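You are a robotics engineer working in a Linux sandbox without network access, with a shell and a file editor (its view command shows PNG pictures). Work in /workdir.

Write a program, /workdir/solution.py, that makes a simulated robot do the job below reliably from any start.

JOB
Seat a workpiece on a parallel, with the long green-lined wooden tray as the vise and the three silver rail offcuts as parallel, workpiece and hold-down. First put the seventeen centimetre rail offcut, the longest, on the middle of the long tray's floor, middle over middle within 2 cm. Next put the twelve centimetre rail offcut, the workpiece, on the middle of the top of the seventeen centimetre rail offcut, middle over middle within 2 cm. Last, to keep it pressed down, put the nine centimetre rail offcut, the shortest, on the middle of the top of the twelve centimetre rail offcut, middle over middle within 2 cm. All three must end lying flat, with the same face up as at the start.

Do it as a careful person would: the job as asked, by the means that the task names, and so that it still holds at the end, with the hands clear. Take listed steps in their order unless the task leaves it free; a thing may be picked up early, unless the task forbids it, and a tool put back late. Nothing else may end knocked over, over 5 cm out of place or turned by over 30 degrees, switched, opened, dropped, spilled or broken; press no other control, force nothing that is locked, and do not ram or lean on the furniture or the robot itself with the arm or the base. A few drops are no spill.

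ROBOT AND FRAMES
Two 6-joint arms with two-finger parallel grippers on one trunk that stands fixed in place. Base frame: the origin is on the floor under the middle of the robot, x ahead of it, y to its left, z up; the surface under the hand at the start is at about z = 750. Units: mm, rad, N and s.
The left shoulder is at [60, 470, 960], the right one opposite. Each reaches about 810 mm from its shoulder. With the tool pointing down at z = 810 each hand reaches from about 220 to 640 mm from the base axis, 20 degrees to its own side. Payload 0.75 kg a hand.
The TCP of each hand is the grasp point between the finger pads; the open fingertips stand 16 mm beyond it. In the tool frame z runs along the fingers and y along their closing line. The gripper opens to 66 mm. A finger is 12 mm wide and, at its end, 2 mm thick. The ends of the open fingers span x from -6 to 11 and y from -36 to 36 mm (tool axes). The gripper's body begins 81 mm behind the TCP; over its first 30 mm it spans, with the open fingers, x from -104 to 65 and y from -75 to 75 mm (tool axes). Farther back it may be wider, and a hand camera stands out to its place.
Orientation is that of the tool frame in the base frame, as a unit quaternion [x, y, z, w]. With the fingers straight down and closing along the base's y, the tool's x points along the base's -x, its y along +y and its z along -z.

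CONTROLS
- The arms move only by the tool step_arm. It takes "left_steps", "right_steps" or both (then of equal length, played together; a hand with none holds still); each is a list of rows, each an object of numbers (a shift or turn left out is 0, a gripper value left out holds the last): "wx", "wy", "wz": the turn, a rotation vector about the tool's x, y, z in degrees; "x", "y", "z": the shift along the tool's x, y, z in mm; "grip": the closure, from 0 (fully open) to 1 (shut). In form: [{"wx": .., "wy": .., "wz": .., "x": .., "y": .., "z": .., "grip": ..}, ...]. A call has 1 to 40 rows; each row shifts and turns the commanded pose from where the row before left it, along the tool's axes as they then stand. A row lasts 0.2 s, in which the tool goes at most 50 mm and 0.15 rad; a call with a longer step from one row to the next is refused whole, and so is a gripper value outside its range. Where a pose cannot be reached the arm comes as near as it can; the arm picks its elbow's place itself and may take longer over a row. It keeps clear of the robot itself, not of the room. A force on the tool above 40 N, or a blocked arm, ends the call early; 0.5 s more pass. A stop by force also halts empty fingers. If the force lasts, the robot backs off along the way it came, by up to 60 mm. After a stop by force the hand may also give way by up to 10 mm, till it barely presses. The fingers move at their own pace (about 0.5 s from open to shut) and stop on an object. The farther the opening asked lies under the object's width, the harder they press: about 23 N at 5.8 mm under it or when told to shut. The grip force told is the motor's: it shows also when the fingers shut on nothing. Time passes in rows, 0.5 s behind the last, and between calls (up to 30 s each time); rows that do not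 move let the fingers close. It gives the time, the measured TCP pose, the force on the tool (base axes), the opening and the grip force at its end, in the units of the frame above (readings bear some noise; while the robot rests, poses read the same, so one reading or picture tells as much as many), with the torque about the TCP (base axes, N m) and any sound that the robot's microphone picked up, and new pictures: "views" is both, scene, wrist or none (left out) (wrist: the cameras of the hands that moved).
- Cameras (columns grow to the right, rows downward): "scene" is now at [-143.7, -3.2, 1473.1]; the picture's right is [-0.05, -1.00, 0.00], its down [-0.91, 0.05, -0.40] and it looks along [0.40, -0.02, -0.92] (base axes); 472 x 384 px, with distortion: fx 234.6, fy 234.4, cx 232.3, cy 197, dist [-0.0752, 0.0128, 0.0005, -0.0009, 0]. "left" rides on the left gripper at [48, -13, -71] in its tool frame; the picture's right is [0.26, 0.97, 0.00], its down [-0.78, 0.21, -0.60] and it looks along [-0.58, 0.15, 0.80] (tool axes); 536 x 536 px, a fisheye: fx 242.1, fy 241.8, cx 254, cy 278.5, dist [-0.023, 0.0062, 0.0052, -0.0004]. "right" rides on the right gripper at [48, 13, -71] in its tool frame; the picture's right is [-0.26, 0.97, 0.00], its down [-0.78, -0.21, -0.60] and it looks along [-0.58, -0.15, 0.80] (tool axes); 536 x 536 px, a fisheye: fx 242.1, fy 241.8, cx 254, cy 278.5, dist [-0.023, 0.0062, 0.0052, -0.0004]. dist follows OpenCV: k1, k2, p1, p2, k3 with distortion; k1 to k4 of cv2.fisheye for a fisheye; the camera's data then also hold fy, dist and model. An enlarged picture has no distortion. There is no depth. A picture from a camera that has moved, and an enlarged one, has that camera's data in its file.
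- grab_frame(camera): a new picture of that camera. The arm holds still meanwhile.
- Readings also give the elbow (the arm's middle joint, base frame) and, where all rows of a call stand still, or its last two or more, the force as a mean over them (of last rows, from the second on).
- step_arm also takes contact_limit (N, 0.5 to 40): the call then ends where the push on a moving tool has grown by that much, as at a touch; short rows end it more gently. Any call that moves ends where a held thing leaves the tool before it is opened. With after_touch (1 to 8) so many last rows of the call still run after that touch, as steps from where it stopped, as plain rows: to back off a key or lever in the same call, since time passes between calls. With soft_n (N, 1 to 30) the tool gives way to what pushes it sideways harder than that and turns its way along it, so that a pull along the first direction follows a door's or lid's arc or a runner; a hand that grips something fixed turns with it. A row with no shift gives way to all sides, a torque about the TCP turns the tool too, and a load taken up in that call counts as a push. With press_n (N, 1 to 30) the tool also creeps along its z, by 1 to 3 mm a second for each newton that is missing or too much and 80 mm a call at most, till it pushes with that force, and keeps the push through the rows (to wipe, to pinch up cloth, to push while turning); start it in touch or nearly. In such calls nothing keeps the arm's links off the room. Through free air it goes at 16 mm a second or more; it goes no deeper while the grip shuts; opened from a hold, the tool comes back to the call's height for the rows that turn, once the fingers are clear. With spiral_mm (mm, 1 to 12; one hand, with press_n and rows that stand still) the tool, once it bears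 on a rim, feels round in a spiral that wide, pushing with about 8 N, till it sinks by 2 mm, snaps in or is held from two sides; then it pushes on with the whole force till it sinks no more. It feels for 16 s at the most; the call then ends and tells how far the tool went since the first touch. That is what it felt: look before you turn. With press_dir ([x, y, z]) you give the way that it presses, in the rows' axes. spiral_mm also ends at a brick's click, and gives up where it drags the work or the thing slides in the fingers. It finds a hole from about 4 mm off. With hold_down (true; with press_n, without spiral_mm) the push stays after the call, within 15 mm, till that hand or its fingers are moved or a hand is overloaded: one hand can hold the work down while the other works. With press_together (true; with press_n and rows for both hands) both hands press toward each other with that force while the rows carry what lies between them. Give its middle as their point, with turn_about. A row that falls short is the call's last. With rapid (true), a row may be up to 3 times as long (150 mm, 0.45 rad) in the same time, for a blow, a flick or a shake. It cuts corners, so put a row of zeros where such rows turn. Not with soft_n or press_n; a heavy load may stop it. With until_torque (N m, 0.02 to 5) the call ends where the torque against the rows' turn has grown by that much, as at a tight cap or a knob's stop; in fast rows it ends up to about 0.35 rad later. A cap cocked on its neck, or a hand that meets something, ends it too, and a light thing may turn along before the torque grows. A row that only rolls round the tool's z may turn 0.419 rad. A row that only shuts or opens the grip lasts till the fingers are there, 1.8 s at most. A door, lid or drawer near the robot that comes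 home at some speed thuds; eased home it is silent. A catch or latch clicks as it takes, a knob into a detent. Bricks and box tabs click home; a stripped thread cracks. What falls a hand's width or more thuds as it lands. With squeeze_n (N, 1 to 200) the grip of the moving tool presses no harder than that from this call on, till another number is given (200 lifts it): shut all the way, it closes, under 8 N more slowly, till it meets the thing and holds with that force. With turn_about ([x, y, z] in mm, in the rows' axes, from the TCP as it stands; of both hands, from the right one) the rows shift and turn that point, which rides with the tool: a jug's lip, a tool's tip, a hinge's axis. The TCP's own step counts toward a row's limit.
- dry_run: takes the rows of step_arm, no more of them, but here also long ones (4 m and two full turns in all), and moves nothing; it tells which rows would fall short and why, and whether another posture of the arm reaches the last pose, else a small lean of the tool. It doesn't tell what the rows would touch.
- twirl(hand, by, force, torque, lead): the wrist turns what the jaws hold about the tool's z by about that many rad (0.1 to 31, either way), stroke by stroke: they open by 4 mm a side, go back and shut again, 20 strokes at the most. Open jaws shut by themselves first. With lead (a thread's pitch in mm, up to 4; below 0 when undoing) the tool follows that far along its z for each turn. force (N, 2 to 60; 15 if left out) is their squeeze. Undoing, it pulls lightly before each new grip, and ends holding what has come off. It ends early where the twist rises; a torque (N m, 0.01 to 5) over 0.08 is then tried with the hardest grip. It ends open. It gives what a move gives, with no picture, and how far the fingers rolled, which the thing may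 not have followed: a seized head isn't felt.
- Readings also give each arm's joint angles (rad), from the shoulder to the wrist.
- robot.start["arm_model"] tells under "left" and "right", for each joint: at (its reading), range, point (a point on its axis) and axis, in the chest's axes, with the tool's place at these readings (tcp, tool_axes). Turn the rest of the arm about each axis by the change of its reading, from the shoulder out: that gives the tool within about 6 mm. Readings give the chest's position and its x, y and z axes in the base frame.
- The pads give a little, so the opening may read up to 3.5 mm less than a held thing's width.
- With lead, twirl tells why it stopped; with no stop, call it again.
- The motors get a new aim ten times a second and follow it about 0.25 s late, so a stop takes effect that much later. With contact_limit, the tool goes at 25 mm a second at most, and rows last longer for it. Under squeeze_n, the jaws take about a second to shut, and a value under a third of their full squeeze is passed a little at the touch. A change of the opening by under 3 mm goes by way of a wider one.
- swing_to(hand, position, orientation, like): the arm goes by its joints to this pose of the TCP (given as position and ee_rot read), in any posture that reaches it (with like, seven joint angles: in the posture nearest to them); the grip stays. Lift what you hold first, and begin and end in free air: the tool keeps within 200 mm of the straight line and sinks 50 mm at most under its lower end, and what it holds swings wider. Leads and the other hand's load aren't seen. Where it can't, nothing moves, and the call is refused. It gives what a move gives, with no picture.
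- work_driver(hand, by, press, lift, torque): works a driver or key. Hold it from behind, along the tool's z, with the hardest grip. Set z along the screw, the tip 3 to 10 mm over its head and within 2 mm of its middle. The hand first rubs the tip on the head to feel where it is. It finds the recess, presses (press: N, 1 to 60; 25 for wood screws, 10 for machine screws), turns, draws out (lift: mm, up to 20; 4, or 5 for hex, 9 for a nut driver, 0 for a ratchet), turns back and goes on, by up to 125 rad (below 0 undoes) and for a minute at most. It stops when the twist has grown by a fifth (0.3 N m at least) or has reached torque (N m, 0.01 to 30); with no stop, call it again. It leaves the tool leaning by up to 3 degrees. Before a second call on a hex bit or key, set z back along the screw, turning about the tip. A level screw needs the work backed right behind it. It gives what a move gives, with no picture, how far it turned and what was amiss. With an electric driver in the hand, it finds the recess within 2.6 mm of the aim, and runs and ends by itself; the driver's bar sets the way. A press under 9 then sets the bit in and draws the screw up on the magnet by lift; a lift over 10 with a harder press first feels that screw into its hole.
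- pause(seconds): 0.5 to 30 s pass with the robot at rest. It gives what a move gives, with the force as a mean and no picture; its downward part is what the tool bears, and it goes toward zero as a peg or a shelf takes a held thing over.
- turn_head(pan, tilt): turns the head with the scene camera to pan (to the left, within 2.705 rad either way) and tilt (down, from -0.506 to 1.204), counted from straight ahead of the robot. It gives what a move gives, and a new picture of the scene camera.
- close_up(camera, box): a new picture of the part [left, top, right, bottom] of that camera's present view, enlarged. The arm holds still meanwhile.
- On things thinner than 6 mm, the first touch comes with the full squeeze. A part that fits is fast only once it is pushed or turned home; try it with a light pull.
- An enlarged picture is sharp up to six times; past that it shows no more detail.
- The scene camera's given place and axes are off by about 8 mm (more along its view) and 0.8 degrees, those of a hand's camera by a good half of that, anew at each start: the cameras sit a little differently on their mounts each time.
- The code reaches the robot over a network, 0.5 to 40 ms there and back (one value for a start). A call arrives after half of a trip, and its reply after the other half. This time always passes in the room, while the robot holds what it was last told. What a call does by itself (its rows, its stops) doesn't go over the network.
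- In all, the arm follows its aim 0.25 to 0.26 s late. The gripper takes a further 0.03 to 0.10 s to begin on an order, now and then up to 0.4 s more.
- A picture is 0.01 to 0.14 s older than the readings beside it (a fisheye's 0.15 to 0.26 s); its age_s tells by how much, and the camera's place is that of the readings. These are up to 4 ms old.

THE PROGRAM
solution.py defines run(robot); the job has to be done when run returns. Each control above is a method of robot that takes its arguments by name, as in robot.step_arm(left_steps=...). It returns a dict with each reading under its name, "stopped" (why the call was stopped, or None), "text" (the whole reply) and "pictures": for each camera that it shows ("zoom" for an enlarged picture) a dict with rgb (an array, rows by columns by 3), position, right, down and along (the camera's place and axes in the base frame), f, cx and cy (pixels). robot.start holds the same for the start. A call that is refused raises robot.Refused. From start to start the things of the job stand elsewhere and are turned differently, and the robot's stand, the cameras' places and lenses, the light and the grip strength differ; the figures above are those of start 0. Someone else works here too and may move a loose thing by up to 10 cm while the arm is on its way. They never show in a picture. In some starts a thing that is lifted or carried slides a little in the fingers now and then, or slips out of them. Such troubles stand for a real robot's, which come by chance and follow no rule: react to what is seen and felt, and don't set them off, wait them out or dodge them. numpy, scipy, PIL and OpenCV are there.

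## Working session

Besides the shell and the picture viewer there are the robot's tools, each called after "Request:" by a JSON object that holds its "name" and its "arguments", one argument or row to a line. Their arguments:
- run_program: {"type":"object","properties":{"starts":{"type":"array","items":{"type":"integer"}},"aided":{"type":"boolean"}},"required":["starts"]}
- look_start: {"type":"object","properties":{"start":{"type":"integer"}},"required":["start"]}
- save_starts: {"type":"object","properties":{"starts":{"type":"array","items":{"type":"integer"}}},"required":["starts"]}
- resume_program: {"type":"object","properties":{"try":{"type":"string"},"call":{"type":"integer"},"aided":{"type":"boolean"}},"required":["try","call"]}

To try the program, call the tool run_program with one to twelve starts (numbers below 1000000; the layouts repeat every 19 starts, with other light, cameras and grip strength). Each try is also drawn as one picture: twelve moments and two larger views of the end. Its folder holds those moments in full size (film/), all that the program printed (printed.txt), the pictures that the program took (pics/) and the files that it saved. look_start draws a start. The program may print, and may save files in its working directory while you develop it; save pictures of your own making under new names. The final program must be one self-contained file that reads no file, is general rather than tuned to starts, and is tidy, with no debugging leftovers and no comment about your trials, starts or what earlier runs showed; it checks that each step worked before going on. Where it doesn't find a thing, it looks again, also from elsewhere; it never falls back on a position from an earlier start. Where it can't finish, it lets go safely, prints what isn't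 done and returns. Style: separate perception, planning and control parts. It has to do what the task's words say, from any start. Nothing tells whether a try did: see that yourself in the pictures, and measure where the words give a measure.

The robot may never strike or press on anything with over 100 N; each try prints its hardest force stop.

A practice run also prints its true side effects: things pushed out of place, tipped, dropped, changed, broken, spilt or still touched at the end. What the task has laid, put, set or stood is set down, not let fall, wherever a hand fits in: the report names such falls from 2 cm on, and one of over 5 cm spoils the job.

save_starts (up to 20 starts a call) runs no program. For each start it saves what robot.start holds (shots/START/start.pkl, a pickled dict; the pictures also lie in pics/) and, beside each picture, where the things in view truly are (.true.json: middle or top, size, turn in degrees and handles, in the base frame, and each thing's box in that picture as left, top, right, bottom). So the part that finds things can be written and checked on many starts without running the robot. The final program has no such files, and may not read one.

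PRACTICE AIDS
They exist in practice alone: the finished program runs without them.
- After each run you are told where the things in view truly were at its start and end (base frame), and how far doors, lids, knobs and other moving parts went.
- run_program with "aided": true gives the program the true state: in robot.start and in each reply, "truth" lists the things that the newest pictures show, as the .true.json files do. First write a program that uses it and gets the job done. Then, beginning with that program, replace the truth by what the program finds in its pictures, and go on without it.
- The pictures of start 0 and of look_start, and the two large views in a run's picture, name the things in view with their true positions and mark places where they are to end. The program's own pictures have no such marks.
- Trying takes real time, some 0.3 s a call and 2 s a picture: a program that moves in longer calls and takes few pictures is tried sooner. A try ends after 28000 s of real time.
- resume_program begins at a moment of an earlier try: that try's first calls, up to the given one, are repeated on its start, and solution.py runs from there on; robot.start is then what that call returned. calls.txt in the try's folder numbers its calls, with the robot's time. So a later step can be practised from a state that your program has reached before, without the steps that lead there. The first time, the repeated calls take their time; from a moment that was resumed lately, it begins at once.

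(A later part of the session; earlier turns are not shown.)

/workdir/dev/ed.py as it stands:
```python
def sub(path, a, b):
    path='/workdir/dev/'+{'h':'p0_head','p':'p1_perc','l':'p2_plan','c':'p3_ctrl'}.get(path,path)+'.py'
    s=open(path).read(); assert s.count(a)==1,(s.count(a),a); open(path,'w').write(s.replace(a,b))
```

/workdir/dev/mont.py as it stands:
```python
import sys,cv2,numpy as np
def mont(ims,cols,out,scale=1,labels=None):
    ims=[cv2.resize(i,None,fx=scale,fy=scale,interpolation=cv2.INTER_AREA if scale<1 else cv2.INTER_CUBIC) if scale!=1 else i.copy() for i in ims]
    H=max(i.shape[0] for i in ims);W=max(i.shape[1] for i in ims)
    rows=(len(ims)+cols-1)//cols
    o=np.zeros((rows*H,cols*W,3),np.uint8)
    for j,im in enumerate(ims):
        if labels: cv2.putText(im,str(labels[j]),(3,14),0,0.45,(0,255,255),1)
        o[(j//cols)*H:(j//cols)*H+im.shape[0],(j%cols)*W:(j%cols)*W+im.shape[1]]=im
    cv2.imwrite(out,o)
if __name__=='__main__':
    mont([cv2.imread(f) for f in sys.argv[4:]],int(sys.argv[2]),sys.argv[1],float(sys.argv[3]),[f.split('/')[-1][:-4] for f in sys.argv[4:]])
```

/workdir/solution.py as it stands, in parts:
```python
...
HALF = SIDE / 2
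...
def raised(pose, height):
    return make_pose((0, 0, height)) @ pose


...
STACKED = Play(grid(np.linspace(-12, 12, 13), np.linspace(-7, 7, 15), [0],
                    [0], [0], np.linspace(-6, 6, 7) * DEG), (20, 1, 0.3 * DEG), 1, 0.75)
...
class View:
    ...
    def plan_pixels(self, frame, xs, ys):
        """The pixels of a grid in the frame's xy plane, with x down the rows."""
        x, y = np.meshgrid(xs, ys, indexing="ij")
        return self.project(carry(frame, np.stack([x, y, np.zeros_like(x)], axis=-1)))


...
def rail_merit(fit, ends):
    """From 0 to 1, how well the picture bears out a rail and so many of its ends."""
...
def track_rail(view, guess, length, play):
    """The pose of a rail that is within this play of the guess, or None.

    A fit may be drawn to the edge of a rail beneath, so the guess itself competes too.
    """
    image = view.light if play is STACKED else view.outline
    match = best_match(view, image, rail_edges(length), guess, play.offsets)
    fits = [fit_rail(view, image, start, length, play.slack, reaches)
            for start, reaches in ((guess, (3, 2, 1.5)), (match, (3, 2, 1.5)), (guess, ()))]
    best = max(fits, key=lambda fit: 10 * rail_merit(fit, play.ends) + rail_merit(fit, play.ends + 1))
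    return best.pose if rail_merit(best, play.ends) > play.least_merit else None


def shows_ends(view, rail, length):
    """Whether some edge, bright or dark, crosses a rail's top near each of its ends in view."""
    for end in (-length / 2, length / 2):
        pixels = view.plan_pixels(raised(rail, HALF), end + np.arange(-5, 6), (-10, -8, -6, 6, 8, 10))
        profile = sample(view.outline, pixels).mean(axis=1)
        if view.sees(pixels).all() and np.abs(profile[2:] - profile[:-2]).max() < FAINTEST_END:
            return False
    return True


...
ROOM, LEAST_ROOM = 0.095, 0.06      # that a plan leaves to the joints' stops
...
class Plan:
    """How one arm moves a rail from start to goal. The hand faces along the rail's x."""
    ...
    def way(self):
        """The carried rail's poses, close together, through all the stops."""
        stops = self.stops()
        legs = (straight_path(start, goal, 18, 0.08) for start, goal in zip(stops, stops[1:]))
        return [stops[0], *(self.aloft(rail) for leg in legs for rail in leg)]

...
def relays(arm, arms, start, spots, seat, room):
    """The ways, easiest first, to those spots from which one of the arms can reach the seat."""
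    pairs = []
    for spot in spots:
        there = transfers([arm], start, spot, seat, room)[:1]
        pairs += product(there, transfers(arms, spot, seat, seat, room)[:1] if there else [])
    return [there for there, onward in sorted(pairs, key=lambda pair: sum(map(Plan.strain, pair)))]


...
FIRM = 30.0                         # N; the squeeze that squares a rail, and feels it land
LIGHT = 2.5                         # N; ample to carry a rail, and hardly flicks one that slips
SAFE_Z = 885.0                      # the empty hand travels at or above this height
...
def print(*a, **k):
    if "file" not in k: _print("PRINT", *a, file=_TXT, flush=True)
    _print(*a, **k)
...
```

```bash
cd /workdir; cat dev/show.py | head -40; python dev/show.py 024_start30 1 37 38; grep -v '^   [cd]' runs/024_start30/trace.txt | cut -c1-190 | tail -14
```

```text
import sys,time,pickle,glob
sys.path.insert(0,'/workdir/dev')
exec(''.join(open(f'/workdir/dev/{n}.py').read() for n in('p0_head','p1_perc','p2_plan','p3_ctrl')))
from mont import mont
np.set_printoptions(precision=1,suppress=True,linewidth=200)
def load(run):
    return pickle.load(open(glob.glob(f'/workdir/runs/{run}/log.pkl')[0],'rb'))
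def view_of(e,u):
    v=View(e['picture']);v.pose=u['pose'];v.clear=np.unpackbits(u['clear'])[:v.light.size].reshape(v.light.shape).astype(np.float32);return v
def dots(im,v,edges,pose,S,col):
    for uv in v.project(carry(pose,edges.points)): cv2.circle(im,tuple(np.round((uv+.5)*S-.5).astype(int).tolist()),1,col,-1)
def picture(e,S=1.5):
    im=cv2.resize((255*(e['picture']['rgb'][...,::-1]/255)**0.7).astype(np.uint8),None,fx=S,fy=S,interpolation=cv2.INTER_CUBIC)
    for u in e['uses']:
        v=view_of(e,u);r=u['result']
        if u['kind']=='tray':
            P=u['guess'] if r is None else r
            dots(im,v,tray_edges(carry(inverse(P),v.pose[:3,3])),P,S,(0,0,255) if r is None else (0,255,255))
        elif u['kind']=='track':
            dots(im,v,rail_edges(u['length']),u['fit'],S,(0,0,255) if r is None else (255,0,0))
        else:
            for l,P in r.items(): dots(im,v,rail_edges(l),P,S,(255,0,255))
    if e['uses']:
        c,_=cv2.findContours(cv2.resize(v.clear,None,fx=S,fy=S,interpolation=cv2.INTER_NEAREST).astype(np.uint8),cv2.RETR_LIST,cv2.CHAIN_APPROX_NONE);cv2.drawContours(im,c,-1,(0,128,0),1)
    return im
if __name__=='__main__':
    L=load(sys.argv[1]);S=float(sys.argv[2]);n=[int(a) for a in sys.argv[3:]]
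    mont([picture(L[i],S) for i in n],min(len(n),max(1,int(1700/(536*S)))),'/workdir/dev/a.png',1,n)
     held [ 3.6 -0.8  8.8] h0.7 p-12.2
  #47 trackH 90 [356.2   3.9 840.2] h-79.1 p-0.3 d [ 0.2  0.6 -0.5] si1.00/0.5 sl0.93/1.0 fr1.00/0.9 ba1.00/1.0 true [360.0, 13.0, 843.0] 19.0 TILT2
     held [ 3.5 -0.2  9.4] h0.7 p-12.4
  #47 tray [356.  -53.7 755. ] h99.7 p0.0 tilt [-1.4  4.9] rise 4.0 si1.00/0.34 en1.00/0.50 true [368.0, -45.0, 758.0] -163.0
  #48 trackH 90 [359.1 -55.9 828.6] h-79.9 p-0.2 d [0. 0. 0.] si1.00/0.5 sl0.93/1.0 fr1.00/0.9 ba1.00/1.0 true [363.0, -47.0, 831.0] 17.0 TILT2
     held [ 3.5 -0.2  9.4] h0.7 p-12.4
  #48 tray [363.4 -52.2 755. ] h100.1 p0.0 tilt [-1.2  4.9] rise 4.2 si1.00/0.67 en0.00/0.00 true [368.0, -45.0, 758.0] -163.0
  #49 trackH 90 [365.6 -53.2 828.7] h-79.4 p-0.0 d [0. 0. 0.] si0.85/0.5 sl1.00/1.0 fr1.00/0.9 ba1.00/1.0 true [370.0, -44.0, 830.0] 18.0 TILT1
     held [ 3.5 -0.2  9.4] h0.7 p-12.4
  #49 tray [363.3 -52.2 755. ] h100.1 p0.0 tilt [-1.2  4.9] rise 4.5 si1.00/0.67 en0.00/0.00 true [368.0, -45.0, 758.0] -163.0
  #49 stub 120 missing False d [-0.   0.7 -0.1] si1.00/0.1 sl1.00/0.1 fr0.00/0.0 ba1.00/1.0 len 13
  #50 tray [361.3 -53.3 755. ] h100.5 p0.0 tilt [-1.5  5.3] rise 4.2 si0.99/0.94 en0.98/0.94 true [368.0, -45.0, 758.0] -163.0
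  #50 trackS 90 [365.4 -51.8 817.8] h101.4 p0.0 d [ 2.5 -1.3  0.3] si1.00/1.0 sl1.00/1.0 fr1.00/1.0 ba1.00/1.0 true [371.0, -43.0, 818.0] 18.0
PRINT The three rails are stacked in the middle of the tray.
```

View /workdir/dev/a.png

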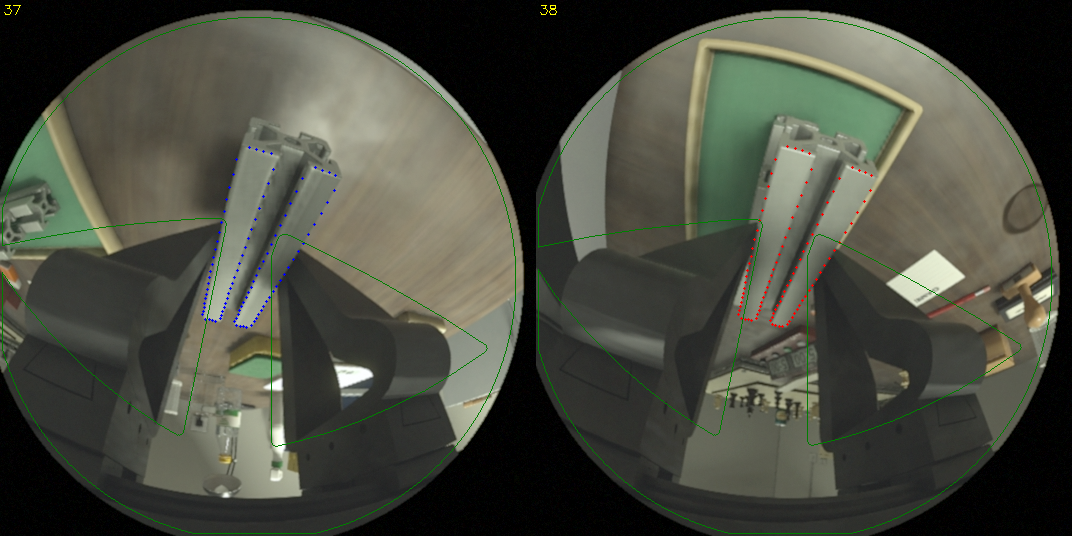

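```bash
cd /workdir; mkdir -p dev/old/v7; cp dev/p[0-3]_*.py dev/old/v7/; cat dev/build.sh; cat dev/ed.py; awk 'length>100 {print FILENAME": "FNR": "$0}' dev/p[0-3]_*.py
cat > dev/unused.py <<'E'
import ast,sys,collections
src=open('/workdir/solution.py').read(); t=ast.parse(src)
names=collections.Counter()
for n in ast.walk(t):
    if isinstance(n,ast.Name) and isinstance(n.ctx,ast.Load): names[n.id]+=1
    if isinstance(n,ast.Attribute) and isinstance(n.ctx,ast.Load): names[n.attr]+=1
for n in ast.walk(t):
    if isinstance(n,(ast.FunctionDef,ast.ClassDef)) and not names[n.name] and not n.name.startswith('__'): print('unused def',n.name)
    if isinstance(n,ast.Name) and isinstance(n.ctx,ast.Store) and not names[n.id] and n.id!='_': print('unused name',n.id,n.lineno)
    if isinstance(n,ast.Attribute) and isinstance(n.ctx,ast.Store) and not names[n.attr]: print('unused attr',n.attr,n.lineno)
    if isinstance(n,(ast.Import,ast.ImportFrom)):
        for a in n.names:
            if not names[a.asname or a.name]: print('unused import',a.name)
for f in ast.walk(t):
    if isinstance(f,ast.FunctionDef):
        loads={n.id for n in ast.walk(f) if isinstance(n,ast.Name) and isinstance(n.ctx,ast.Load)}
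        for a in f.args.args:
            if a.arg not in loads and a.arg!='self': print('unused arg',f.name,a.arg)
        for n in ast.walk(f):
            if isinstance(n,ast.Name) and isinstance(n.ctx,ast.Store) and n.id not in loads and n.id!='_': print('unused local',f.name,n.id)
E
dev/build.sh; python dev/unused.py
```

```text
#!/bin/bash
cd /workdir
cat dev/p0_head.py dev/p1_perc.py dev/p2_plan.py dev/p3_ctrl.py > solution.py
for extra in "$@"; do cat dev/$extra.py >> solution.py; done
python -m py_compile solution.py && wc -l solution.py
def sub(path, a, b):
    path='/workdir/dev/'+{'h':'p0_head','p':'p1_perc','l':'p2_plan','c':'p3_ctrl'}.get(path,path)+'.py'
    s=open(path).read(); assert s.count(a)==1,(s.count(a),a); open(path,'w').write(s.replace(a,b))
dev/p1_perc.py: 300:     return fit.pose if sides and (ends > 0.06 or not needs_end and fit.shown["end"] < 0.15) else None
dev/p1_perc.py: 419:     best = max(fits, key=lambda fit: 10 * rail_merit(fit, play.ends) + rail_merit(fit, play.ends + 1))
dev/p1_perc.py: 426:         pixels = view.plan_pixels(raised(rail, HALF), end + np.arange(-5, 6), (-10, -8, -6, 6, 8, 10))
dev/p3_ctrl.py: 324:         """How many ways of doing the due step to pass over: what fails twice is done another way."""
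dev/p3_ctrl.py: 541:         for room, ways in product((ROOM, LEAST_ROOM), (relayed, direct) if aside else (direct, relayed)):
1476 solution.py
unused def run
unused name onward 764
unused local relays onward
```

```bash
cd /workdir/dev; cat > /tmp/e.py <<'E'
from ed import sub
sub('c','LIGHT = 2.5                         # N; ample to carry a rail, and hardly flicks one that slips',
        'LIGHT = 7.0                         # N; ample to carry a rail, and hardly flicks one that slips')
sub('p','''    return fit.pose if sides and (ends > 0.06 or not needs_end and fit.shown["end"] < 0.15) else None
''','''    excused = not needs_end and fit.shown["end"] < 0.15
    return fit.pose if sides and (ends > 0.06 or excused) else None
''')
sub('p','''    image = view.light if play is STACKED else view.outline
    match =''','''    def merit(fit):
        return 10 * rail_merit(fit, play.ends) + rail_merit(fit, play.ends + 1)

    image = view.light if play is STACKED else view.outline
    match =''')
sub('p','''    best = max(fits, key=lambda fit: 10 * rail_merit(fit, play.ends) + rail_merit(fit, play.ends + 1))
''','''    best = max(fits, key=merit)
''')
sub('p','''    for end in (-length / 2, length / 2):
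        pixels = view.plan_pixels(raised(rail, HALF), end + np.arange(-5, 6), (-10, -8, -6, 6, 8, 10))
''','''    top, bands = raised(rail, HALF), (-10, -8, -6, 6, 8, 10)
    for end in (-length / 2, length / 2):
        pixels = view.plan_pixels(top, end + np.arange(-5, 6), bands)
''')
sub('c','''        """How many ways of doing the due step to pass over: what fails twice is done another way."""''',
'''        """How many ways to pass over in the due step: what fails twice is done another way."""''')
sub('c','''        for room, ways in product((ROOM, LEAST_ROOM), (relayed, direct) if aside else (direct, relayed)):
''','''        kinds = (relayed, direct) if aside else (direct, relayed)
        for room, ways in product((ROOM, LEAST_ROOM), kinds):
''')
sub('l','''    return [there for there, onward in sorted(pairs, key=lambda pair: sum(map(Plan.strain, pair)))]''',
'''    return [there for there, _ in sorted(pairs, key=lambda pair: sum(map(Plan.strain, pair)))]''')
E
PYTHONPATH=. python /tmp/e.py; ./build.sh; cd ..; awk 'length>100' solution.py; python dev/unused.py
```

```text
1482 solution.py
unused def run
```

```bash
cd /workdir; dev/build.sh harness
```

```text
1579 solution.py
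```

Request:
{"name": "run_program", "arguments": {
  "starts": [38,39,40,41,42,43,44,45,46,47,48,49],
  "aided": false
}}

```text
start 38: the program ran to its end; ended at 311 s after 170 calls; force stops 0; side effects: none; picture: runs/025_start38/film.png
truly, at the start (base frame, mm): seventeen centimetre rail offcut middle [246.0, 83.0, 763.0], turned 0.0 degrees; capture tray top [373.0, -53.0, 755.0], turned 3.0 degrees; twelve centimetre rail offcut middle [285.0, -267.0, 763.0], turned -90.0 degrees; nine centimetre rail offcut middle [333.0, 343.0, 763.0], turned -90.0 degrees; capture tray middle [373.0, -53.0, 758.0], turned 3.0 degrees; eraser middle [515.0, -135.0, 756.0], turned -15.0 degrees; clock minutes button middle [521.0, -209.0, 771.0], slid to -0.0 (shut 0.0, open 3.0); sponge middle [550.0, 265.0, 766.0]; clock start button middle [521.0, -248.0, 771.0], slid to -0.0 (shut 0.0, open 3.0); clock rocker middle [569.0, -270.0, 813.0], turned to -6.0 degrees (shut -6.0, open 6.0); score card middle [560.0, -40.0, 750.0], turned -86.0 degrees; clock reset button middle [521.0, -287.0, 771.0], slid to -0.0 (shut 0.0, open 3.0); weighing tray middle [430.0, 420.0, 758.0], turned -90.0 degrees; kitchen scale tare button middle [564.0, 365.0, 769.0], slid to -0.0 (shut 0.0, open 2.0); chess clock middle [563.0, -270.0, 779.0], turned -90.0 degrees; clock power switch middle [521.0, -335.0, 772.0], slid to 14.0 (shut 0.0, open 14.0)
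truly, at the end (base frame, mm): seventeen centimetre rail offcut middle [373.0, -54.0, 768.0], turned 3.0 degrees; capture tray top [373.0, -53.0, 755.0], turned 3.0 degrees; twelve centimetre rail offcut middle [376.0, -54.0, 793.0], turned 0.0 degrees; nine centimetre rail offcut middle [378.0, -55.0, 818.0], turned -1.0 degrees; weighing tray middle [430.0, 420.0, 758.0], turned -90.0 degrees; clock reset button middle [521.0, -287.0, 771.0], slid to -0.0 (shut 0.0, open 3.0); clock rocker middle [569.0, -270.0, 813.0], turned to -6.0 degrees (shut -6.0, open 6.0); kitchen scale tare button middle [564.0, 365.0, 769.0], slid to -0.0 (shut 0.0, open 2.0); sponge middle [550.0, 265.0, 766.0]; chess clock middle [563.0, -270.0, 779.0], turned -90.0 degrees; black king middle [608.0, -563.0, 834.0], turned -96.0 degrees; battery lid middle [610.0, -270.0, 778.0], turned to -0.0 degrees (shut 0.0, open 88.0); kitchen scale middle [650.0, 420.0, 759.0], turned -90.0 degrees; eraser middle [515.0, -135.0, 756.0], turned -15.0 degrees; black pawn middle [663.0, -512.0, 813.0], turned -90.0 degrees; capture tray middle [373.0, -53.0, 758.0], turned 3.0 degrees
truly, parts that move: clock minutes button slides from 0 (shut) to 3 (open) mm: -0 at the start, -0 to -0 on the way, -0 at the end; clock start button slides from 0 (shut) to 3 (open) mm: -0 at the start, -0 to -0 on the way, -0 at the end; clock rocker turns from -6 (shut) to 6 (open) degrees: -6 at the start, -6 to -6 on the way, -6 at the end; clock reset button slides from 0 (shut) to 3 (open) mm: -0 at the start, -0 to -0 on the way, -0 at the end; kitchen scale tare button slides from 0 (shut) to 2 (open) mm: -0 at the start, -0 to -0 on the way, -0 at the end; clock power switch slides from 0 (shut) to 14 (open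) mm: 14 at the start, 14 to 14 on the way, 14 at the end; battery lid turns from 0 (shut) to 88 (open) degrees: -0 at the start, -0 to -0 on the way, -0 at the end; battery lid catch slides from 0 (shut) to 9 (open) mm: 0 at the start, 0 to 0 on the way, 0 at the end
Setback: the right arm was stopped (stopped in row 5 (right hand): the held thing left the tool; the commanded pose is now the measured one).
Setback: the left arm was stopped (stopped in row 5 (left hand): the held thing left the tool; the commanded pose is now the measured one).
The three rails are stacked in the middle of the tray.
Not confirmed: that a rail which fell has the same face up; its faces look alike.
170r0 170r0 120r0 90l15 90l15 calls 170 pics 43 t 311 real 352

start 39: the program ran to its end; ended at 248 s after 151 calls; force stops 0; side effects: none; picture: runs/025_start39/film.png
truly, at the start (base frame, mm): seventeen centimetre rail offcut middle [243.0, -123.0, 763.0], turned 0.0 degrees; capture tray top [333.0, -27.0, 755.0], turned -180.0 degrees; twelve centimetre rail offcut middle [384.0, -399.0, 763.0], turned -90.0 degrees; nine centimetre rail offcut middle [405.0, 224.0, 763.0], turned -90.0 degrees; clock rocker middle [569.0, -320.0, 813.0], turned to -6.0 degrees (shut -6.0, open 6.0); clock start button middle [521.0, -298.0, 771.0], slid to -0.0 (shut 0.0, open 3.0); clock reset button middle [521.0, -337.0, 771.0], slid to -0.0 (shut 0.0, open 3.0); clock minutes button middle [521.0, -259.0, 771.0], slid to -0.0 (shut 0.0, open 3.0); clock power switch middle [521.0, -385.0, 772.0], slid to 14.0 (shut 0.0, open 14.0); capture tray middle [333.0, -27.0, 758.0], turned -180.0 degrees; chess clock middle [563.0, -320.0, 779.0], turned -90.0 degrees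; eraser middle [515.0, -185.0, 756.0], turned -15.0 degrees; battery lid middle [610.0, -320.0, 778.0], turned to -0.0 degrees (shut 0.0, open 88.0); battery lid catch middle [616.0, -358.0, 781.0], slid to 0.0 (shut 0.0, open 9.0); score card middle [560.0, -90.0, 750.0], turned -86.0 degrees; sponge middle [550.0, 215.0, 766.0]
truly, at the end (base frame, mm): seventeen centimetre rail offcut middle [336.0, -25.0, 768.0], turned 1.0 degrees; capture tray top [335.0, -26.0, 755.0], turned -179.0 degrees; twelve centimetre rail offcut middle [336.0, -25.0, 793.0], turned 1.0 degrees; nine centimetre rail offcut middle [334.0, -25.0, 818.0], turned -178.0 degrees; weighing tray middle [430.0, 370.0, 758.0], turned -90.0 degrees; clock rocker middle [569.0, -320.0, 813.0], turned to -6.0 degrees (shut -6.0, open 6.0); clock start button middle [521.0, -298.0, 771.0], slid to -0.0 (shut 0.0, open 3.0); clock minutes button middle [521.0, -259.0, 771.0], slid to -0.0 (shut 0.0, open 3.0); chess clock middle [563.0, -320.0, 779.0], turned -90.0 degrees; kitchen scale tare button middle [564.0, 315.0, 769.0], slid to -0.0 (shut 0.0, open 2.0); battery lid middle [610.0, -320.0, 778.0], turned to -0.0 degrees (shut 0.0, open 88.0); sponge middle [550.0, 215.0, 766.0]; eraser middle [515.0, -185.0, 756.0], turned -15.0 degrees; black king middle [608.0, -613.0, 834.0], turned -96.0 degrees; kitchen scale middle [650.0, 370.0, 759.0], turned -90.0 degrees; black pawn middle [663.0, -562.0, 813.0], turned -90.0 degrees
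truly, parts that move: clock rocker turns from -6 (shut) to 6 (open) degrees: -6 at the start, -6 to -6 on the way, -6 at the end; clock start button slides from 0 (shut) to 3 (open) mm: -0 at the start, -0 to -0 on the way, -0 at the end; clock reset button slides from 0 (shut) to 3 (open) mm: -0 at the start, -0 to -0 on the way, -0 at the end; clock minutes button slides from 0 (shut) to 3 (open) mm: -0 at the start, -0 to -0 on the way, -0 at the end; clock power switch slides from 0 (shut) to 14 (open) mm: 14 at the start, 14 to 14 on the way, 14 at the end; battery lid turns from 0 (shut) to 88 (open) degrees: -0 at the start, -0 to -0 on the way, -0 at the end; battery lid catch slides from 0 (shut) to 9 (open) mm: 0 at the start, 0 to 0 on the way, 0 at the end; kitchen scale tare button slides from 0 (shut) to 2 (open) mm: -0 at the start, -0 to -0 on the way, -0 at the end
Setback: the right arm was stopped (stopped in row 5 (right hand): the held thing left the tool; the commanded pose is now the measured one).
The three rails are stacked in the middle of the tray.
Not confirmed: that a rail which fell has the same face up; its faces look alike.
170r0 170r0 120r0 90l5 calls 151 pics 37 t 248 real 321

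start 40: the program ran to its end; ended at 644 s after 408 calls; force stops 0; side effects: none; picture: runs/025_start40/film.png
truly, at the start (base frame, mm): seventeen centimetre rail offcut middle [323.0, -74.0, 763.0], turned 0.0 degrees; capture tray top [491.0, -25.0, 755.0], turned -2.0 degrees; twelve centimetre rail offcut middle [404.0, -244.0, 763.0], turned -90.0 degrees; nine centimetre rail offcut middle [432.0, 181.0, 763.0], turned -90.0 degrees; capture tray middle [491.0, -25.0, 758.0], turned -2.0 degrees; eraser middle [565.0, -185.0, 756.0], turned -15.0 degrees; clock minutes button middle [571.0, -259.0, 771.0], slid to -0.0 (shut 0.0, open 3.0); clock start button middle [571.0, -298.0, 771.0], slid to -0.0 (shut 0.0, open 3.0); clock rocker middle [619.0, -320.0, 813.0], turned to -6.0 degrees (shut -6.0, open 6.0); clock reset button middle [571.0, -337.0, 771.0], slid to -0.0 (shut 0.0, open 3.0); score card middle [610.0, -90.0, 750.0], turned -86.0 degrees; chess clock middle [613.0, -320.0, 779.0], turned -90.0 degrees; battery lid middle [660.0, -320.0, 778.0], turned to -0.0 degrees (shut 0.0, open 88.0); pencil middle [685.0, -90.0, 754.0], turned -96.0 degrees; sponge middle [600.0, 215.0, 766.0]; weighing tray middle [480.0, 370.0, 758.0], turned -90.0 degrees
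truly, at the end (base frame, mm): seventeen centimetre rail offcut middle [489.0, -27.0, 768.0], turned -1.0 degrees; capture tray top [491.0, -25.0, 755.0], turned -2.0 degrees; twelve centimetre rail offcut middle [492.0, -28.0, 793.0], turned 179.0 degrees; nine centimetre rail offcut middle [492.0, -30.0, 818.0], turned -2.0 degrees; weighing tray middle [480.0, 370.0, 758.0], turned -90.0 degrees; clock rocker middle [619.0, -320.0, 813.0], turned to -6.0 degrees (shut -6.0, open 6.0); chess clock middle [613.0, -320.0, 779.0], turned -90.0 degrees; kitchen scale tare button middle [614.0, 315.0, 769.0], slid to -0.0 (shut 0.0, open 2.0); eraser middle [565.0, -185.0, 756.0], turned -15.0 degrees; sponge middle [600.0, 215.0, 766.0]; battery lid middle [660.0, -320.0, 778.0], turned to -0.0 degrees (shut 0.0, open 88.0)
truly, parts that move: clock minutes button slides from 0 (shut) to 3 (open) mm: -0 at the start, -0 to -0 on the way, -0 at the end; clock start button slides from 0 (shut) to 3 (open) mm: -0 at the start, -0 to -0 on the way, -0 at the end; clock rocker turns from -6 (shut) to 6 (open) degrees: -6 at the start, -6 to -6 on the way, -6 at the end; clock reset button slides from 0 (shut) to 3 (open) mm: -0 at the start, -0 to -0 on the way, -0 at the end; battery lid turns from 0 (shut) to 88 (open) degrees: -0 at the start, -0 to -0 on the way, -0 at the end; kitchen scale tare button slides from 0 (shut) to 2 (open) mm: -0 at the start, -0 to -0 on the way, -0 at the end; clock power switch slides from 0 (shut) to 14 (open) mm: 14 at the start, 14 to 14 on the way, 14 at the end; battery lid catch slides from 0 (shut) to 9 (open) mm: 0 at the start, 0 to 0 on the way, 0 at the end
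Setback: nothing bears the rail where it should rest.
Setback: nothing bears the rail where it should rest.
Setback: the rail lies elsewhere now.
Setback: the rail is not seen under the hand.
Setback: the rail lies elsewhere now.
Setback: the rail is not seen under the hand.
Setback: the rail lies elsewhere now.
Setback: the rail is not seen under the hand.
The three rails are stacked in the middle of the tray.
170r20 120r20 90l0relay 90l0relay 90l0relay 90l0relay 90l15relay 90l15relay 90l0relay 90l0relay 90l0relay 90r20 calls 408 pics 123 t 644 real 685

start 41: the program ran to its end; ended at 416 s after 242 calls; force stops 0; side effects: none; picture: runs/025_start41/film.png
truly, at the start (base frame, mm): seventeen centimetre rail offcut middle [253.0, 27.0, 763.0], turned 0.0 degrees; capture tray top [376.0, -114.0, 755.0], turned -6.0 degrees; twelve centimetre rail offcut middle [263.0, -292.0, 763.0], turned -90.0 degrees; nine centimetre rail offcut middle [412.0, 327.0, 763.0], turned -90.0 degrees; capture tray middle [376.0, -114.0, 758.0], turned -6.0 degrees; clock minutes button middle [521.0, -209.0, 771.0], slid to -0.0 (shut 0.0, open 3.0); eraser middle [515.0, -135.0, 756.0], turned -15.0 degrees; clock start button middle [521.0, -248.0, 771.0], slid to -0.0 (shut 0.0, open 3.0); clock rocker middle [569.0, -270.0, 813.0], turned to -6.0 degrees (shut -6.0, open 6.0); clock reset button middle [521.0, -287.0, 771.0], slid to -0.0 (shut 0.0, open 3.0); chess clock middle [563.0, -270.0, 779.0], turned -90.0 degrees; score card middle [560.0, -40.0, 750.0], turned -86.0 degrees; battery lid middle [610.0, -270.0, 778.0], turned to -0.0 degrees (shut 0.0, open 88.0); pencil middle [635.0, -40.0, 754.0], turned -96.0 degrees; sponge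 middle [550.0, 265.0, 766.0]
truly, at the end (base frame, mm): seventeen centimetre rail offcut middle [378.0, -112.0, 768.0], turned -6.0 degrees; capture tray top [376.0, -114.0, 755.0], turned -6.0 degrees; twelve centimetre rail offcut middle [379.0, -111.0, 793.0], turned -6.0 degrees; nine centimetre rail offcut middle [382.0, -108.0, 818.0], turned 174.0 degrees; weighing tray middle [430.0, 420.0, 758.0], turned -90.0 degrees; clock rocker middle [569.0, -270.0, 813.0], turned to -6.0 degrees (shut -6.0, open 6.0); kitchen scale tare button middle [564.0, 365.0, 769.0], slid to -0.0 (shut 0.0, open 2.0); sponge middle [550.0, 265.0, 766.0]; chess clock middle [563.0, -270.0, 779.0], turned -90.0 degrees; capture tray middle [376.0, -114.0, 758.0], turned -6.0 degrees; black king middle [608.0, -563.0, 834.0], turned -96.0 degrees; eraser middle [515.0, -135.0, 756.0], turned -15.0 degrees; black pawn middle [663.0, -512.0, 813.0], turned -90.0 degrees; kitchen scale middle [650.0, 420.0, 759.0], turned -90.0 degrees
truly, parts that move: clock minutes button slides from 0 (shut) to 3 (open) mm: -0 at the start, -0 to -0 on the way, -0 at the end; clock start button slides from 0 (shut) to 3 (open) mm: -0 at the start, -0 to -0 on the way, -0 at the end; clock rocker turns from -6 (shut) to 6 (open) degrees: -6 at the start, -6 to -6 on the way, -6 at the end; clock reset button slides from 0 (shut) to 3 (open) mm: -0 at the start, -0 to -0 on the way, -0 at the end; battery lid turns from 0 (shut) to 88 (open) degrees: -0 at the start, -0 to -0 on the way, -0 at the end; battery lid catch slides from 0 (shut) to 9 (open) mm: 0 at the start, 0 to 0 on the way, 0 at the end; clock power switch slides from 0 (shut) to 14 (open) mm: 14 at the start, 14 to 14 on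 the way, 14 at the end; kitchen scale tare button slides from 0 (shut) to 2 (open) mm: -0 at the start, -0 to -0 on the way, -0 at the end
Setback: the right arm was stopped (stopped in row 5 (right hand): the held thing left the tool; the commanded pose is now the measured one).
Setback: the rail has slid to the fingertips.
The three rails are stacked in the middle of the tray.
Not confirmed: that a rail which fell has the same face up; its faces look alike.
170r0 170r0 120r0 90l0relay 90l0relay 90r-10 calls 242 pics 63 t 416 real 487

start 42: the program ran to its end; ended at 213 s after 128 calls; force stops 0; side effects: none; picture: runs/025_start42/film.png
truly, at the start (base frame, mm): seventeen centimetre rail offcut middle [235.0, -58.0, 763.0], turned 0.0 degrees; capture tray top [380.0, -50.0, 755.0], turned 0.0 degrees; twelve centimetre rail offcut middle [290.0, -374.0, 763.0], turned -90.0 degrees; nine centimetre rail offcut middle [267.0, 185.0, 763.0], turned -90.0 degrees; capture tray middle [380.0, -50.0, 758.0], turned 0.0 degrees; clock rocker middle [569.0, -320.0, 813.0], turned to -6.0 degrees (shut -6.0, open 6.0); clock start button middle [521.0, -298.0, 771.0], slid to -0.0 (shut 0.0, open 3.0); clock reset button middle [521.0, -337.0, 771.0], slid to -0.0 (shut 0.0, open 3.0); clock minutes button middle [521.0, -259.0, 771.0], slid to -0.0 (shut 0.0, open 3.0); chess clock middle [563.0, -320.0, 779.0], turned -90.0 degrees; eraser middle [515.0, -185.0, 756.0], turned -15.0 degrees; sponge middle [550.0, 215.0, 766.0]; battery lid middle [610.0, -320.0, 778.0], turned to -0.0 degrees (shut 0.0, open 88.0); battery lid catch middle [616.0, -358.0, 781.0], slid to 0.0 (shut 0.0, open 9.0); score card middle [560.0, -90.0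, 750.0], turned -86.0 degrees; rubber stamp middle [670.0, 40.0, 789.0], turned -80.0 degrees
truly, at the end (base frame, mm): seventeen centimetre rail offcut middle [379.0, -50.0, 768.0], turned 0.0 degrees; capture tray top [380.0, -50.0, 755.0], turned 0.0 degrees; twelve centimetre rail offcut middle [380.0, -49.0, 793.0], turned 180.0 degrees; nine centimetre rail offcut middle [379.0, -50.0, 818.0], turned -1.0 degrees; weighing tray middle [430.0, 370.0, 758.0], turned -90.0 degrees; clock rocker middle [569.0, -320.0, 813.0], turned to -6.0 degrees (shut -6.0, open 6.0); kitchen scale tare button middle [564.0, 315.0, 769.0], slid to -0.0 (shut 0.0, open 2.0); chess clock middle [563.0, -320.0, 779.0], turned -90.0 degrees; sponge middle [550.0, 215.0, 766.0]; battery lid middle [610.0, -320.0, 778.0], turned to -0.0 degrees (shut 0.0, open 88.0); eraser middle [515.0, -185.0, 756.0], turned -15.0 degrees; black king middle [608.0, -613.0, 834.0], turned -96.0 degrees; kitchen scale middle [650.0, 370.0, 759.0], turned -90.0 degrees
truly, parts that move: clock rocker turns from -6 (shut) to 6 (open) degrees: -6 at the start, -6 to -6 on the way, -6 at the end; clock start button slides from 0 (shut) to 3 (open) mm: -0 at the start, -0 to -0 on the way, -0 at the end; clock reset button slides from 0 (shut) to 3 (open) mm: -0 at the start, -0 to -0 on the way, -0 at the end; clock minutes button slides from 0 (shut) to 3 (open) mm: -0 at the start, -0 to -0 on the way, -0 at the end; battery lid turns from 0 (shut) to 88 (open) degrees: -0 at the start, -0 to -0 on the way, -0 at the end; battery lid catch slides from 0 (shut) to 9 (open) mm: 0 at the start, 0 to 0 on the way, 0 at the end; kitchen scale tare button slides from 0 (shut) to 2 (open) mm: -0 at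 the start, -0 to -0 on the way, -0 at the end; clock power switch slides from 0 (shut) to 14 (open) mm: 14 at the start, 14 to 14 on the way, 14 at the end
The three rails are stacked in the middle of the tray.
170r0 120r5 90l15 calls 128 pics 31 t 213 real 257

start 43: the program ran to its end; ended at 190 s after 122 calls; force stops 0; side effects: none; picture: runs/025_start43/film.png
truly, at the start (base frame, mm): seventeen centimetre rail offcut middle [257.0, -127.0, 763.0], turned 0.0 degrees; capture tray top [380.0, -8.0, 755.0], turned -176.0 degrees; twelve centimetre rail offcut middle [317.0, -301.0, 763.0], turned -90.0 degrees; nine centimetre rail offcut middle [307.0, 242.0, 763.0], turned -90.0 degrees; clock minutes button middle [521.0, -259.0, 771.0], slid to -0.0 (shut 0.0, open 3.0); eraser middle [515.0, -185.0, 756.0], turned -15.0 degrees; clock start button middle [521.0, -298.0, 771.0], slid to -0.0 (shut 0.0, open 3.0); clock rocker middle [569.0, -320.0, 813.0], turned to -6.0 degrees (shut -6.0, open 6.0); clock reset button middle [521.0, -337.0, 771.0], slid to -0.0 (shut 0.0, open 3.0); capture tray middle [380.0, -8.0, 758.0], turned -176.0 degrees; chess clock middle [563.0, -320.0, 779.0], turned -90.0 degrees; clock power switch middle [521.0, -385.0, 772.0], slid to 14.0 (shut 0.0, open 14.0); score card middle [560.0, -90.0, 750.0], turned -86.0 degrees; battery lid middle [610.0, -320.0, 778.0], turned to -0.0 degrees (shut 0.0, open 88.0); sponge middle [550.0, 215.0, 766.0]; pencil middle [635.0, -90.0, 754.0], turned -96.0 degrees
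truly, at the end (base frame, mm): seventeen centimetre rail offcut middle [381.0, -5.0, 768.0], turned 4.0 degrees; capture tray top [380.0, -8.0, 755.0], turned -176.0 degrees; twelve centimetre rail offcut middle [382.0, -6.0, 793.0], turned 5.0 degrees; nine centimetre rail offcut middle [381.0, -6.0, 818.0], turned -175.0 degrees; weighing tray middle [430.0, 370.0, 758.0], turned -90.0 degrees; clock rocker middle [569.0, -320.0, 813.0], turned to -6.0 degrees (shut -6.0, open 6.0); clock minutes button middle [521.0, -259.0, 771.0], slid to -0.0 (shut 0.0, open 3.0); kitchen scale tare button middle [564.0, 315.0, 769.0], slid to -0.0 (shut 0.0, open 2.0); chess clock middle [563.0, -320.0, 779.0], turned -90.0 degrees; sponge middle [550.0, 215.0, 766.0]; battery lid middle [610.0, -320.0, 778.0], turned to -0.0 degrees (shut 0.0, open 88.0); eraser middle [515.0, -185.0, 756.0], turned -15.0 degrees; black king middle [608.0, -613.0, 834.0], turned -96.0 degrees; kitchen scale middle [650.0, 370.0, 759.0], turned -90.0 degrees
truly, parts that move: clock minutes button slides from 0 (shut) to 3 (open) mm: -0 at the start, -0 to -0 on the way, -0 at the end; clock start button slides from 0 (shut) to 3 (open) mm: -0 at the start, -0 to -0 on the way, -0 at the end; clock rocker turns from -6 (shut) to 6 (open) degrees: -6 at the start, -6 to -6 on the way, -6 at the end; clock reset button slides from 0 (shut) to 3 (open) mm: -0 at the start, -0 to -0 on the way, -0 at the end; clock power switch slides from 0 (shut) to 14 (open) mm: 14 at the start, 14 to 14 on the way, 14 at the end; battery lid turns from 0 (shut) to 88 (open) degrees: -0 at the start, -0 to -0 on the way, -0 at the end; kitchen scale tare button slides from 0 (shut) to 2 (open) mm: -0 at the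 start, -0 to -0 on the way, -0 at the end; battery lid catch slides from 0 (shut) to 9 (open) mm: 0 at the start, 0 to 0 on the way, 0 at the end
The three rails are stacked in the middle of the tray.
170r0 120r5 90l10 calls 122 pics 30 t 190 real 239

start 44: the program ran to its end; ended at 668 s after 393 calls; force stops 0; side effects: none; picture: runs/025_start44/film.png
truly, at the start (base frame, mm): seventeen centimetre rail offcut middle [283.0, -133.0, 763.0], turned 0.0 degrees; capture tray top [386.0, -120.0, 755.0], turned 5.0 degrees; twelve centimetre rail offcut middle [370.0, -307.0, 763.0], turned -90.0 degrees; nine centimetre rail offcut middle [378.0, 134.0, 763.0], turned -90.0 degrees; capture tray middle [386.0, -120.0, 758.0], turned 5.0 degrees; clock rocker middle [569.0, -320.0, 813.0], turned to -6.0 degrees (shut -6.0, open 6.0); score card middle [560.0, -90.0, 750.0], turned -86.0 degrees; clock reset button middle [521.0, -337.0, 771.0], slid to -0.0 (shut 0.0, open 3.0); sponge middle [550.0, 215.0, 766.0]; clock start button middle [521.0, -298.0, 771.0], slid to -0.0 (shut 0.0, open 3.0); chess clock middle [563.0, -320.0, 779.0], turned -90.0 degrees; clock minutes button middle [521.0, -259.0, 771.0], slid to -0.0 (shut 0.0, open 3.0); battery lid catch middle [616.0, -358.0, 781.0], slid to 0.0 (shut 0.0, open 9.0); rubber stamp middle [670.0, 40.0, 789.0], turned -80.0 degrees; battery lid middle [610.0, -320.0, 778.0], turned to -0.0 degrees (shut 0.0, open 88.0); eraser middle [515.0, -185.0, 756.0], turned -15.0 degrees
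truly, at the end (base frame, mm): seventeen centimetre rail offcut middle [388.0, -117.0, 768.0], turned 5.0 degrees; capture tray top [386.0, -120.0, 755.0], turned 5.0 degrees; twelve centimetre rail offcut middle [391.0, -116.0, 793.0], turned -174.0 degrees; nine centimetre rail offcut middle [393.0, -114.0, 818.0], turned 6.0 degrees; weighing tray middle [430.0, 370.0, 758.0], turned -90.0 degrees; clock rocker middle [569.0, -320.0, 813.0], turned to -6.0 degrees (shut -6.0, open 6.0); clock start button middle [521.0, -298.0, 771.0], slid to -0.0 (shut 0.0, open 3.0); chess clock middle [563.0, -320.0, 779.0], turned -90.0 degrees; kitchen scale tare button middle [564.0, 315.0, 769.0], slid to -0.0 (shut 0.0, open 2.0); capture tray middle [386.0, -120.0, 758.0], turned 5.0 degrees; battery lid middle [610.0, -320.0, 778.0], turned to -0.0 degrees (shut 0.0, open 88.0); sponge middle [550.0, 215.0, 766.0]; eraser middle [515.0, -185.0, 756.0], turned -15.0 degrees; black king middle [608.0, -613.0, 834.0], turned -96.0 degrees; kitchen scale middle [650.0, 370.0, 759.0], turned -90.0 degrees
truly, parts that move: clock rocker turns from -6 (shut) to 6 (open) degrees: -6 at the start, -6 to -6 on the way, -6 at the end; clock reset button slides from 0 (shut) to 3 (open) mm: -0 at the start, -0 to -0 on the way, -0 at the end; clock start button slides from 0 (shut) to 3 (open) mm: -0 at the start, -0 to -0 on the way, -0 at the end; clock minutes button slides from 0 (shut) to 3 (open) mm: -0 at the start, -0 to -0 on the way, -0 at the end; battery lid catch slides from 0 (shut) to 9 (open) mm: 0 at the start, 0 to 0 on the way, 0 at the end; battery lid turns from 0 (shut) to 88 (open) degrees: -0 at the start, -0 to -0 on the way, -0 at the end; clock power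 switch slides from 0 (shut) to 14 (open) mm: 14 at the start, 14 to 14 on the way, 14 at the end; kitchen scale tare button slides from 0 (shut) to 2 (open) mm: -0 at the start, -0 to -0 on the way, -0 at the end
Setback: the rail is not seen under the hand.
Setback: the rail has slid to the fingertips.
Setback: the left arm was stopped (stopped in row 5 (left hand): the held thing left the tool; the commanded pose is now the measured one).
Setback: the rail has slid to the fingertips.
Setback: nothing bears the rail where it should rest.
Setback: the right arm was stopped (stopped in row 5 (right hand): the held thing left the tool; the commanded pose is now the measured one).
The three rails are stacked in the middle of the tray.
Not confirmed: that a rail which fell has the same face up; its faces look alike.
170r0 120r0 120r5 90l0relay 90l0relay 90l5relay 90l5relay 90l10relay 90r0 90r0 calls 393 pics 105 t 668 real 754

start 45: the program ran to its end; ended at 277 s after 171 calls; force stops 0; side effects: none; picture: runs/025_start45/film.png
truly, at the start (base frame, mm): seventeen centimetre rail offcut middle [325.0, -51.0, 763.0], turned 0.0 degrees; capture tray top [422.0, 9.0, 755.0], turned 178.0 degrees; twelve centimetre rail offcut middle [473.0, -235.0, 763.0], turned -90.0 degrees; nine centimetre rail offcut middle [333.0, 233.0, 763.0], turned -90.0 degrees; clock minutes button middle [571.0, -159.0, 771.0], slid to -0.0 (shut 0.0, open 3.0); clock start button middle [571.0, -198.0, 771.0], slid to -0.0 (shut 0.0, open 3.0); clock reset button middle [571.0, -237.0, 771.0], slid to -0.0 (shut 0.0, open 3.0); capture tray middle [422.0, 9.0, 758.0], turned 178.0 degrees; clock rocker middle [619.0, -220.0, 813.0], turned to -6.0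 degrees (shut -6.0, open 6.0); eraser middle [565.0, -85.0, 756.0], turned -15.0 degrees; chess clock middle [613.0, -220.0, 779.0], turned -90.0 degrees; score card middle [610.0, 10.0, 750.0], turned -86.0 degrees; sponge middle [600.0, 315.0, 766.0]; pencil middle [685.0, 10.0, 754.0], turned -96.0 degrees; weighing tray middle [480.0, 470.0, 758.0], turned -90.0 degrees
truly, at the end (base frame, mm): seventeen centimetre rail offcut middle [424.0, 9.0, 768.0], turned -2.0 degrees; capture tray top [422.0, 9.0, 755.0], turned 178.0 degrees; twelve centimetre rail offcut middle [425.0, 9.0, 793.0], turned -2.0 degrees; nine centimetre rail offcut middle [425.0, 7.0, 818.0], turned 178.0 degrees; weighing tray middle [480.0, 470.0, 758.0], turned -90.0 degrees; sponge middle [600.0, 315.0, 766.0]; clock reset button middle [571.0, -237.0, 771.0], slid to -0.0 (shut 0.0, open 3.0); kitchen scale tare button middle [614.0, 415.0, 769.0], slid to -0.0 (shut 0.0, open 2.0); clock rocker middle [619.0, -220.0, 813.0], turned to -6.0 degrees (shut -6.0, open 6.0); black king middle [658.0, -513.0, 834.0], turned -96.0 degrees; chess clock middle [613.0, -220.0, 779.0], turned -90.0 degrees
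truly, parts that move: clock minutes button slides from 0 (shut) to 3 (open) mm: -0 at the start, -0 to -0 on the way, -0 at the end; clock start button slides from 0 (shut) to 3 (open) mm: -0 at the start, -0 to -0 on the way, -0 at the end; clock reset button slides from 0 (shut) to 3 (open) mm: -0 at the start, -0 to -0 on the way, -0 at the end; clock rocker turns from -6 (shut) to 6 (open) degrees: -6 at the start, -6 to -6 on the way, -6 at the end; kitchen scale tare button slides from 0 (shut) to 2 (open) mm: -0 at the start, -0 to -0 on the way, -0 at the end; clock power switch slides from 0 (shut) to 14 (open) mm: 14 at the start, 14 to 14 on the way, 14 at the end; battery lid turns from 0 (shut) to 88 (open) degrees: -0 at the start, -0 to -0 on the way, -0 at the end; ink pad lid turns from 0 (shut) to 130 (open) degrees: -0 at the start, -0 to -0 on the way, -0 at the end
Setback: the rail is not seen under the hand.
Setback: the left arm was stopped (stopped in row 29 (left hand): the held thing left the tool; the commanded pose is now the measured one).
The three rails are stacked in the middle of the tray.
Not confirmed: that a rail which fell has the same face up; its faces look alike.
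170l10 170l10 120r15 90l10 90l10 calls 171 pics 45 t 277 real 331

start 46: the program ran to its end; ended at 214 s after 135 calls; force stops 0; side effects: none; picture: runs/025_start46/film.png
truly, at the start (base frame, mm): seventeen centimetre rail offcut middle [234.0, -20.0, 763.0], turned 0.0 degrees; capture tray top [353.0, -62.0, 755.0], turned -174.0 degrees; twelve centimetre rail offcut middle [293.0, -224.0, 763.0], turned -90.0 degrees; nine centimetre rail offcut middle [277.0, 216.0, 763.0], turned -90.0 degrees; capture tray middle [353.0, -62.0, 758.0], turned -174.0 degrees; clock minutes button middle [521.0, -209.0, 771.0], slid to -0.0 (shut 0.0, open 3.0); eraser middle [515.0, -135.0, 756.0], turned -15.0 degrees; clock start button middle [521.0, -248.0, 771.0], slid to -0.0 (shut 0.0, open 3.0); clock rocker middle [569.0, -270.0, 813.0], turned to -6.0 degrees (shut -6.0, open 6.0); clock reset button middle [521.0, -287.0, 771.0], slid to -0.0 (shut 0.0, open 3.0); sponge middle [550.0, 265.0, 766.0]; score card middle [560.0, -40.0, 750.0], turned -86.0 degrees; chess clock middle [563.0, -270.0, 779.0], turned -90.0 degrees; clock power switch middle [521.0, -335.0, 772.0], slid to 14.0 (shut 0.0, open 14.0); rubber stamp middle [670.0, 90.0, 789.0], turned -80.0 degrees; battery lid middle [610.0, -270.0, 778.0], turned to -0.0 degrees (shut 0.0, open 88.0)
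truly, at the end (base frame, mm): seventeen centimetre rail offcut middle [355.0, -59.0, 768.0], turned 6.0 degrees; capture tray top [353.0, -62.0, 755.0], turned -174.0 degrees; twelve centimetre rail offcut middle [357.0, -60.0, 793.0], turned 7.0 degrees; nine centimetre rail offcut middle [356.0, -58.0, 818.0], turned -173.0 degrees; weighing tray middle [430.0, 420.0, 758.0], turned -90.0 degrees; clock reset button middle [521.0, -287.0, 771.0], slid to -0.0 (shut 0.0, open 3.0); clock rocker middle [569.0, -270.0, 813.0], turned to -6.0 degrees (shut -6.0, open 6.0); kitchen scale tare button middle [564.0, 365.0, 769.0], slid to -0.0 (shut 0.0, open 2.0); clock start button middle [521.0, -248.0, 771.0], slid to -0.0 (shut 0.0, open 3.0); sponge middle [550.0, 265.0, 766.0]; chess clock middle [563.0, -270.0, 779.0], turned -90.0 degrees; black king middle [608.0, -563.0, 834.0], turned -96.0 degrees; kitchen scale middle [650.0, 420.0, 759.0], turned -90.0 degrees; black pawn middle [663.0, -512.0, 813.0], turned -90.0 degrees; eraser middle [515.0, -135.0, 756.0], turned -15.0 degrees; capture tray middle [353.0, -62.0, 758.0], turned -174.0 degrees
truly, parts that move: clock minutes button slides from 0 (shut) to 3 (open) mm: -0 at the start, -0 to -0 on the way, -0 at the end; clock start button slides from 0 (shut) to 3 (open) mm: -0 at the start, -0 to -0 on the way, -0 at the end; clock rocker turns from -6 (shut) to 6 (open) degrees: -6 at the start, -6 to -6 on the way, -6 at the end; clock reset button slides from 0 (shut) to 3 (open) mm: -0 at the start, -0 to -0 on the way, -0 at the end; clock power switch slides from 0 (shut) to 14 (open) mm: 14 at the start, 14 to 14 on the way, 14 at the end; battery lid turns from 0 (shut) to 88 (open) degrees: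 -0 at the start, -0 to -0 on the way, -0 at the end; kitchen scale tare button slides from 0 (shut) to 2 (open) mm: -0 at the start, -0 to -0 on the way, -0 at the end; battery lid catch slides from 0 (shut) to 9 (open) mm: 0 at the start, 0 to 0 on the way, 0 at the end
Setback: the rail lies elsewhere now.
The three rails are stacked in the middle of the tray.
170r0 120r0 90l10 90l10 calls 135 pics 35 t 214 real 259

start 47: the program ran to its end; ended at 252 s after 154 calls; force stops 0; side effects: none; picture: runs/025_start47/film.png
truly, at the start (base frame, mm): seventeen centimetre rail offcut middle [229.0, -77.0, 763.0], turned 0.0 degrees; capture tray top [444.0, -42.0, 755.0], turned -1.0 degrees; twelve centimetre rail offcut middle [426.0, -291.0, 763.0], turned -90.0 degrees; nine centimetre rail offcut middle [321.0, 144.0, 763.0], turned -90.0 degrees; clock minutes button middle [521.0, -309.0, 771.0], slid to -0.0 (shut 0.0, open 3.0); clock start button middle [521.0, -348.0, 771.0], slid to -0.0 (shut 0.0, open 3.0); eraser middle [515.0, -235.0, 756.0], turned -15.0 degrees; clock reset button middle [521.0, -387.0, 771.0], slid to -0.0 (shut 0.0, open 3.0); clock rocker middle [569.0, -370.0, 813.0], turned to -6.0 degrees (shut -6.0, open 6.0); capture tray middle [444.0, -42.0, 758.0], turned -1.0 degrees; clock power switch middle [521.0, -435.0, 772.0], slid to 14.0 (shut 0.0, open 14.0); chess clock middle [563.0, -370.0, 779.0], turned -90.0 degrees; battery lid middle [610.0, -370.0, 778.0], turned to -0.0 degrees (shut 0.0, open 88.0); score card middle [560.0, -140.0, 750.0], turned -86.0 degrees; sponge middle [550.0, 165.0, 766.0]; pencil middle [635.0, -140.0, 754.0], turned -96.0 degrees
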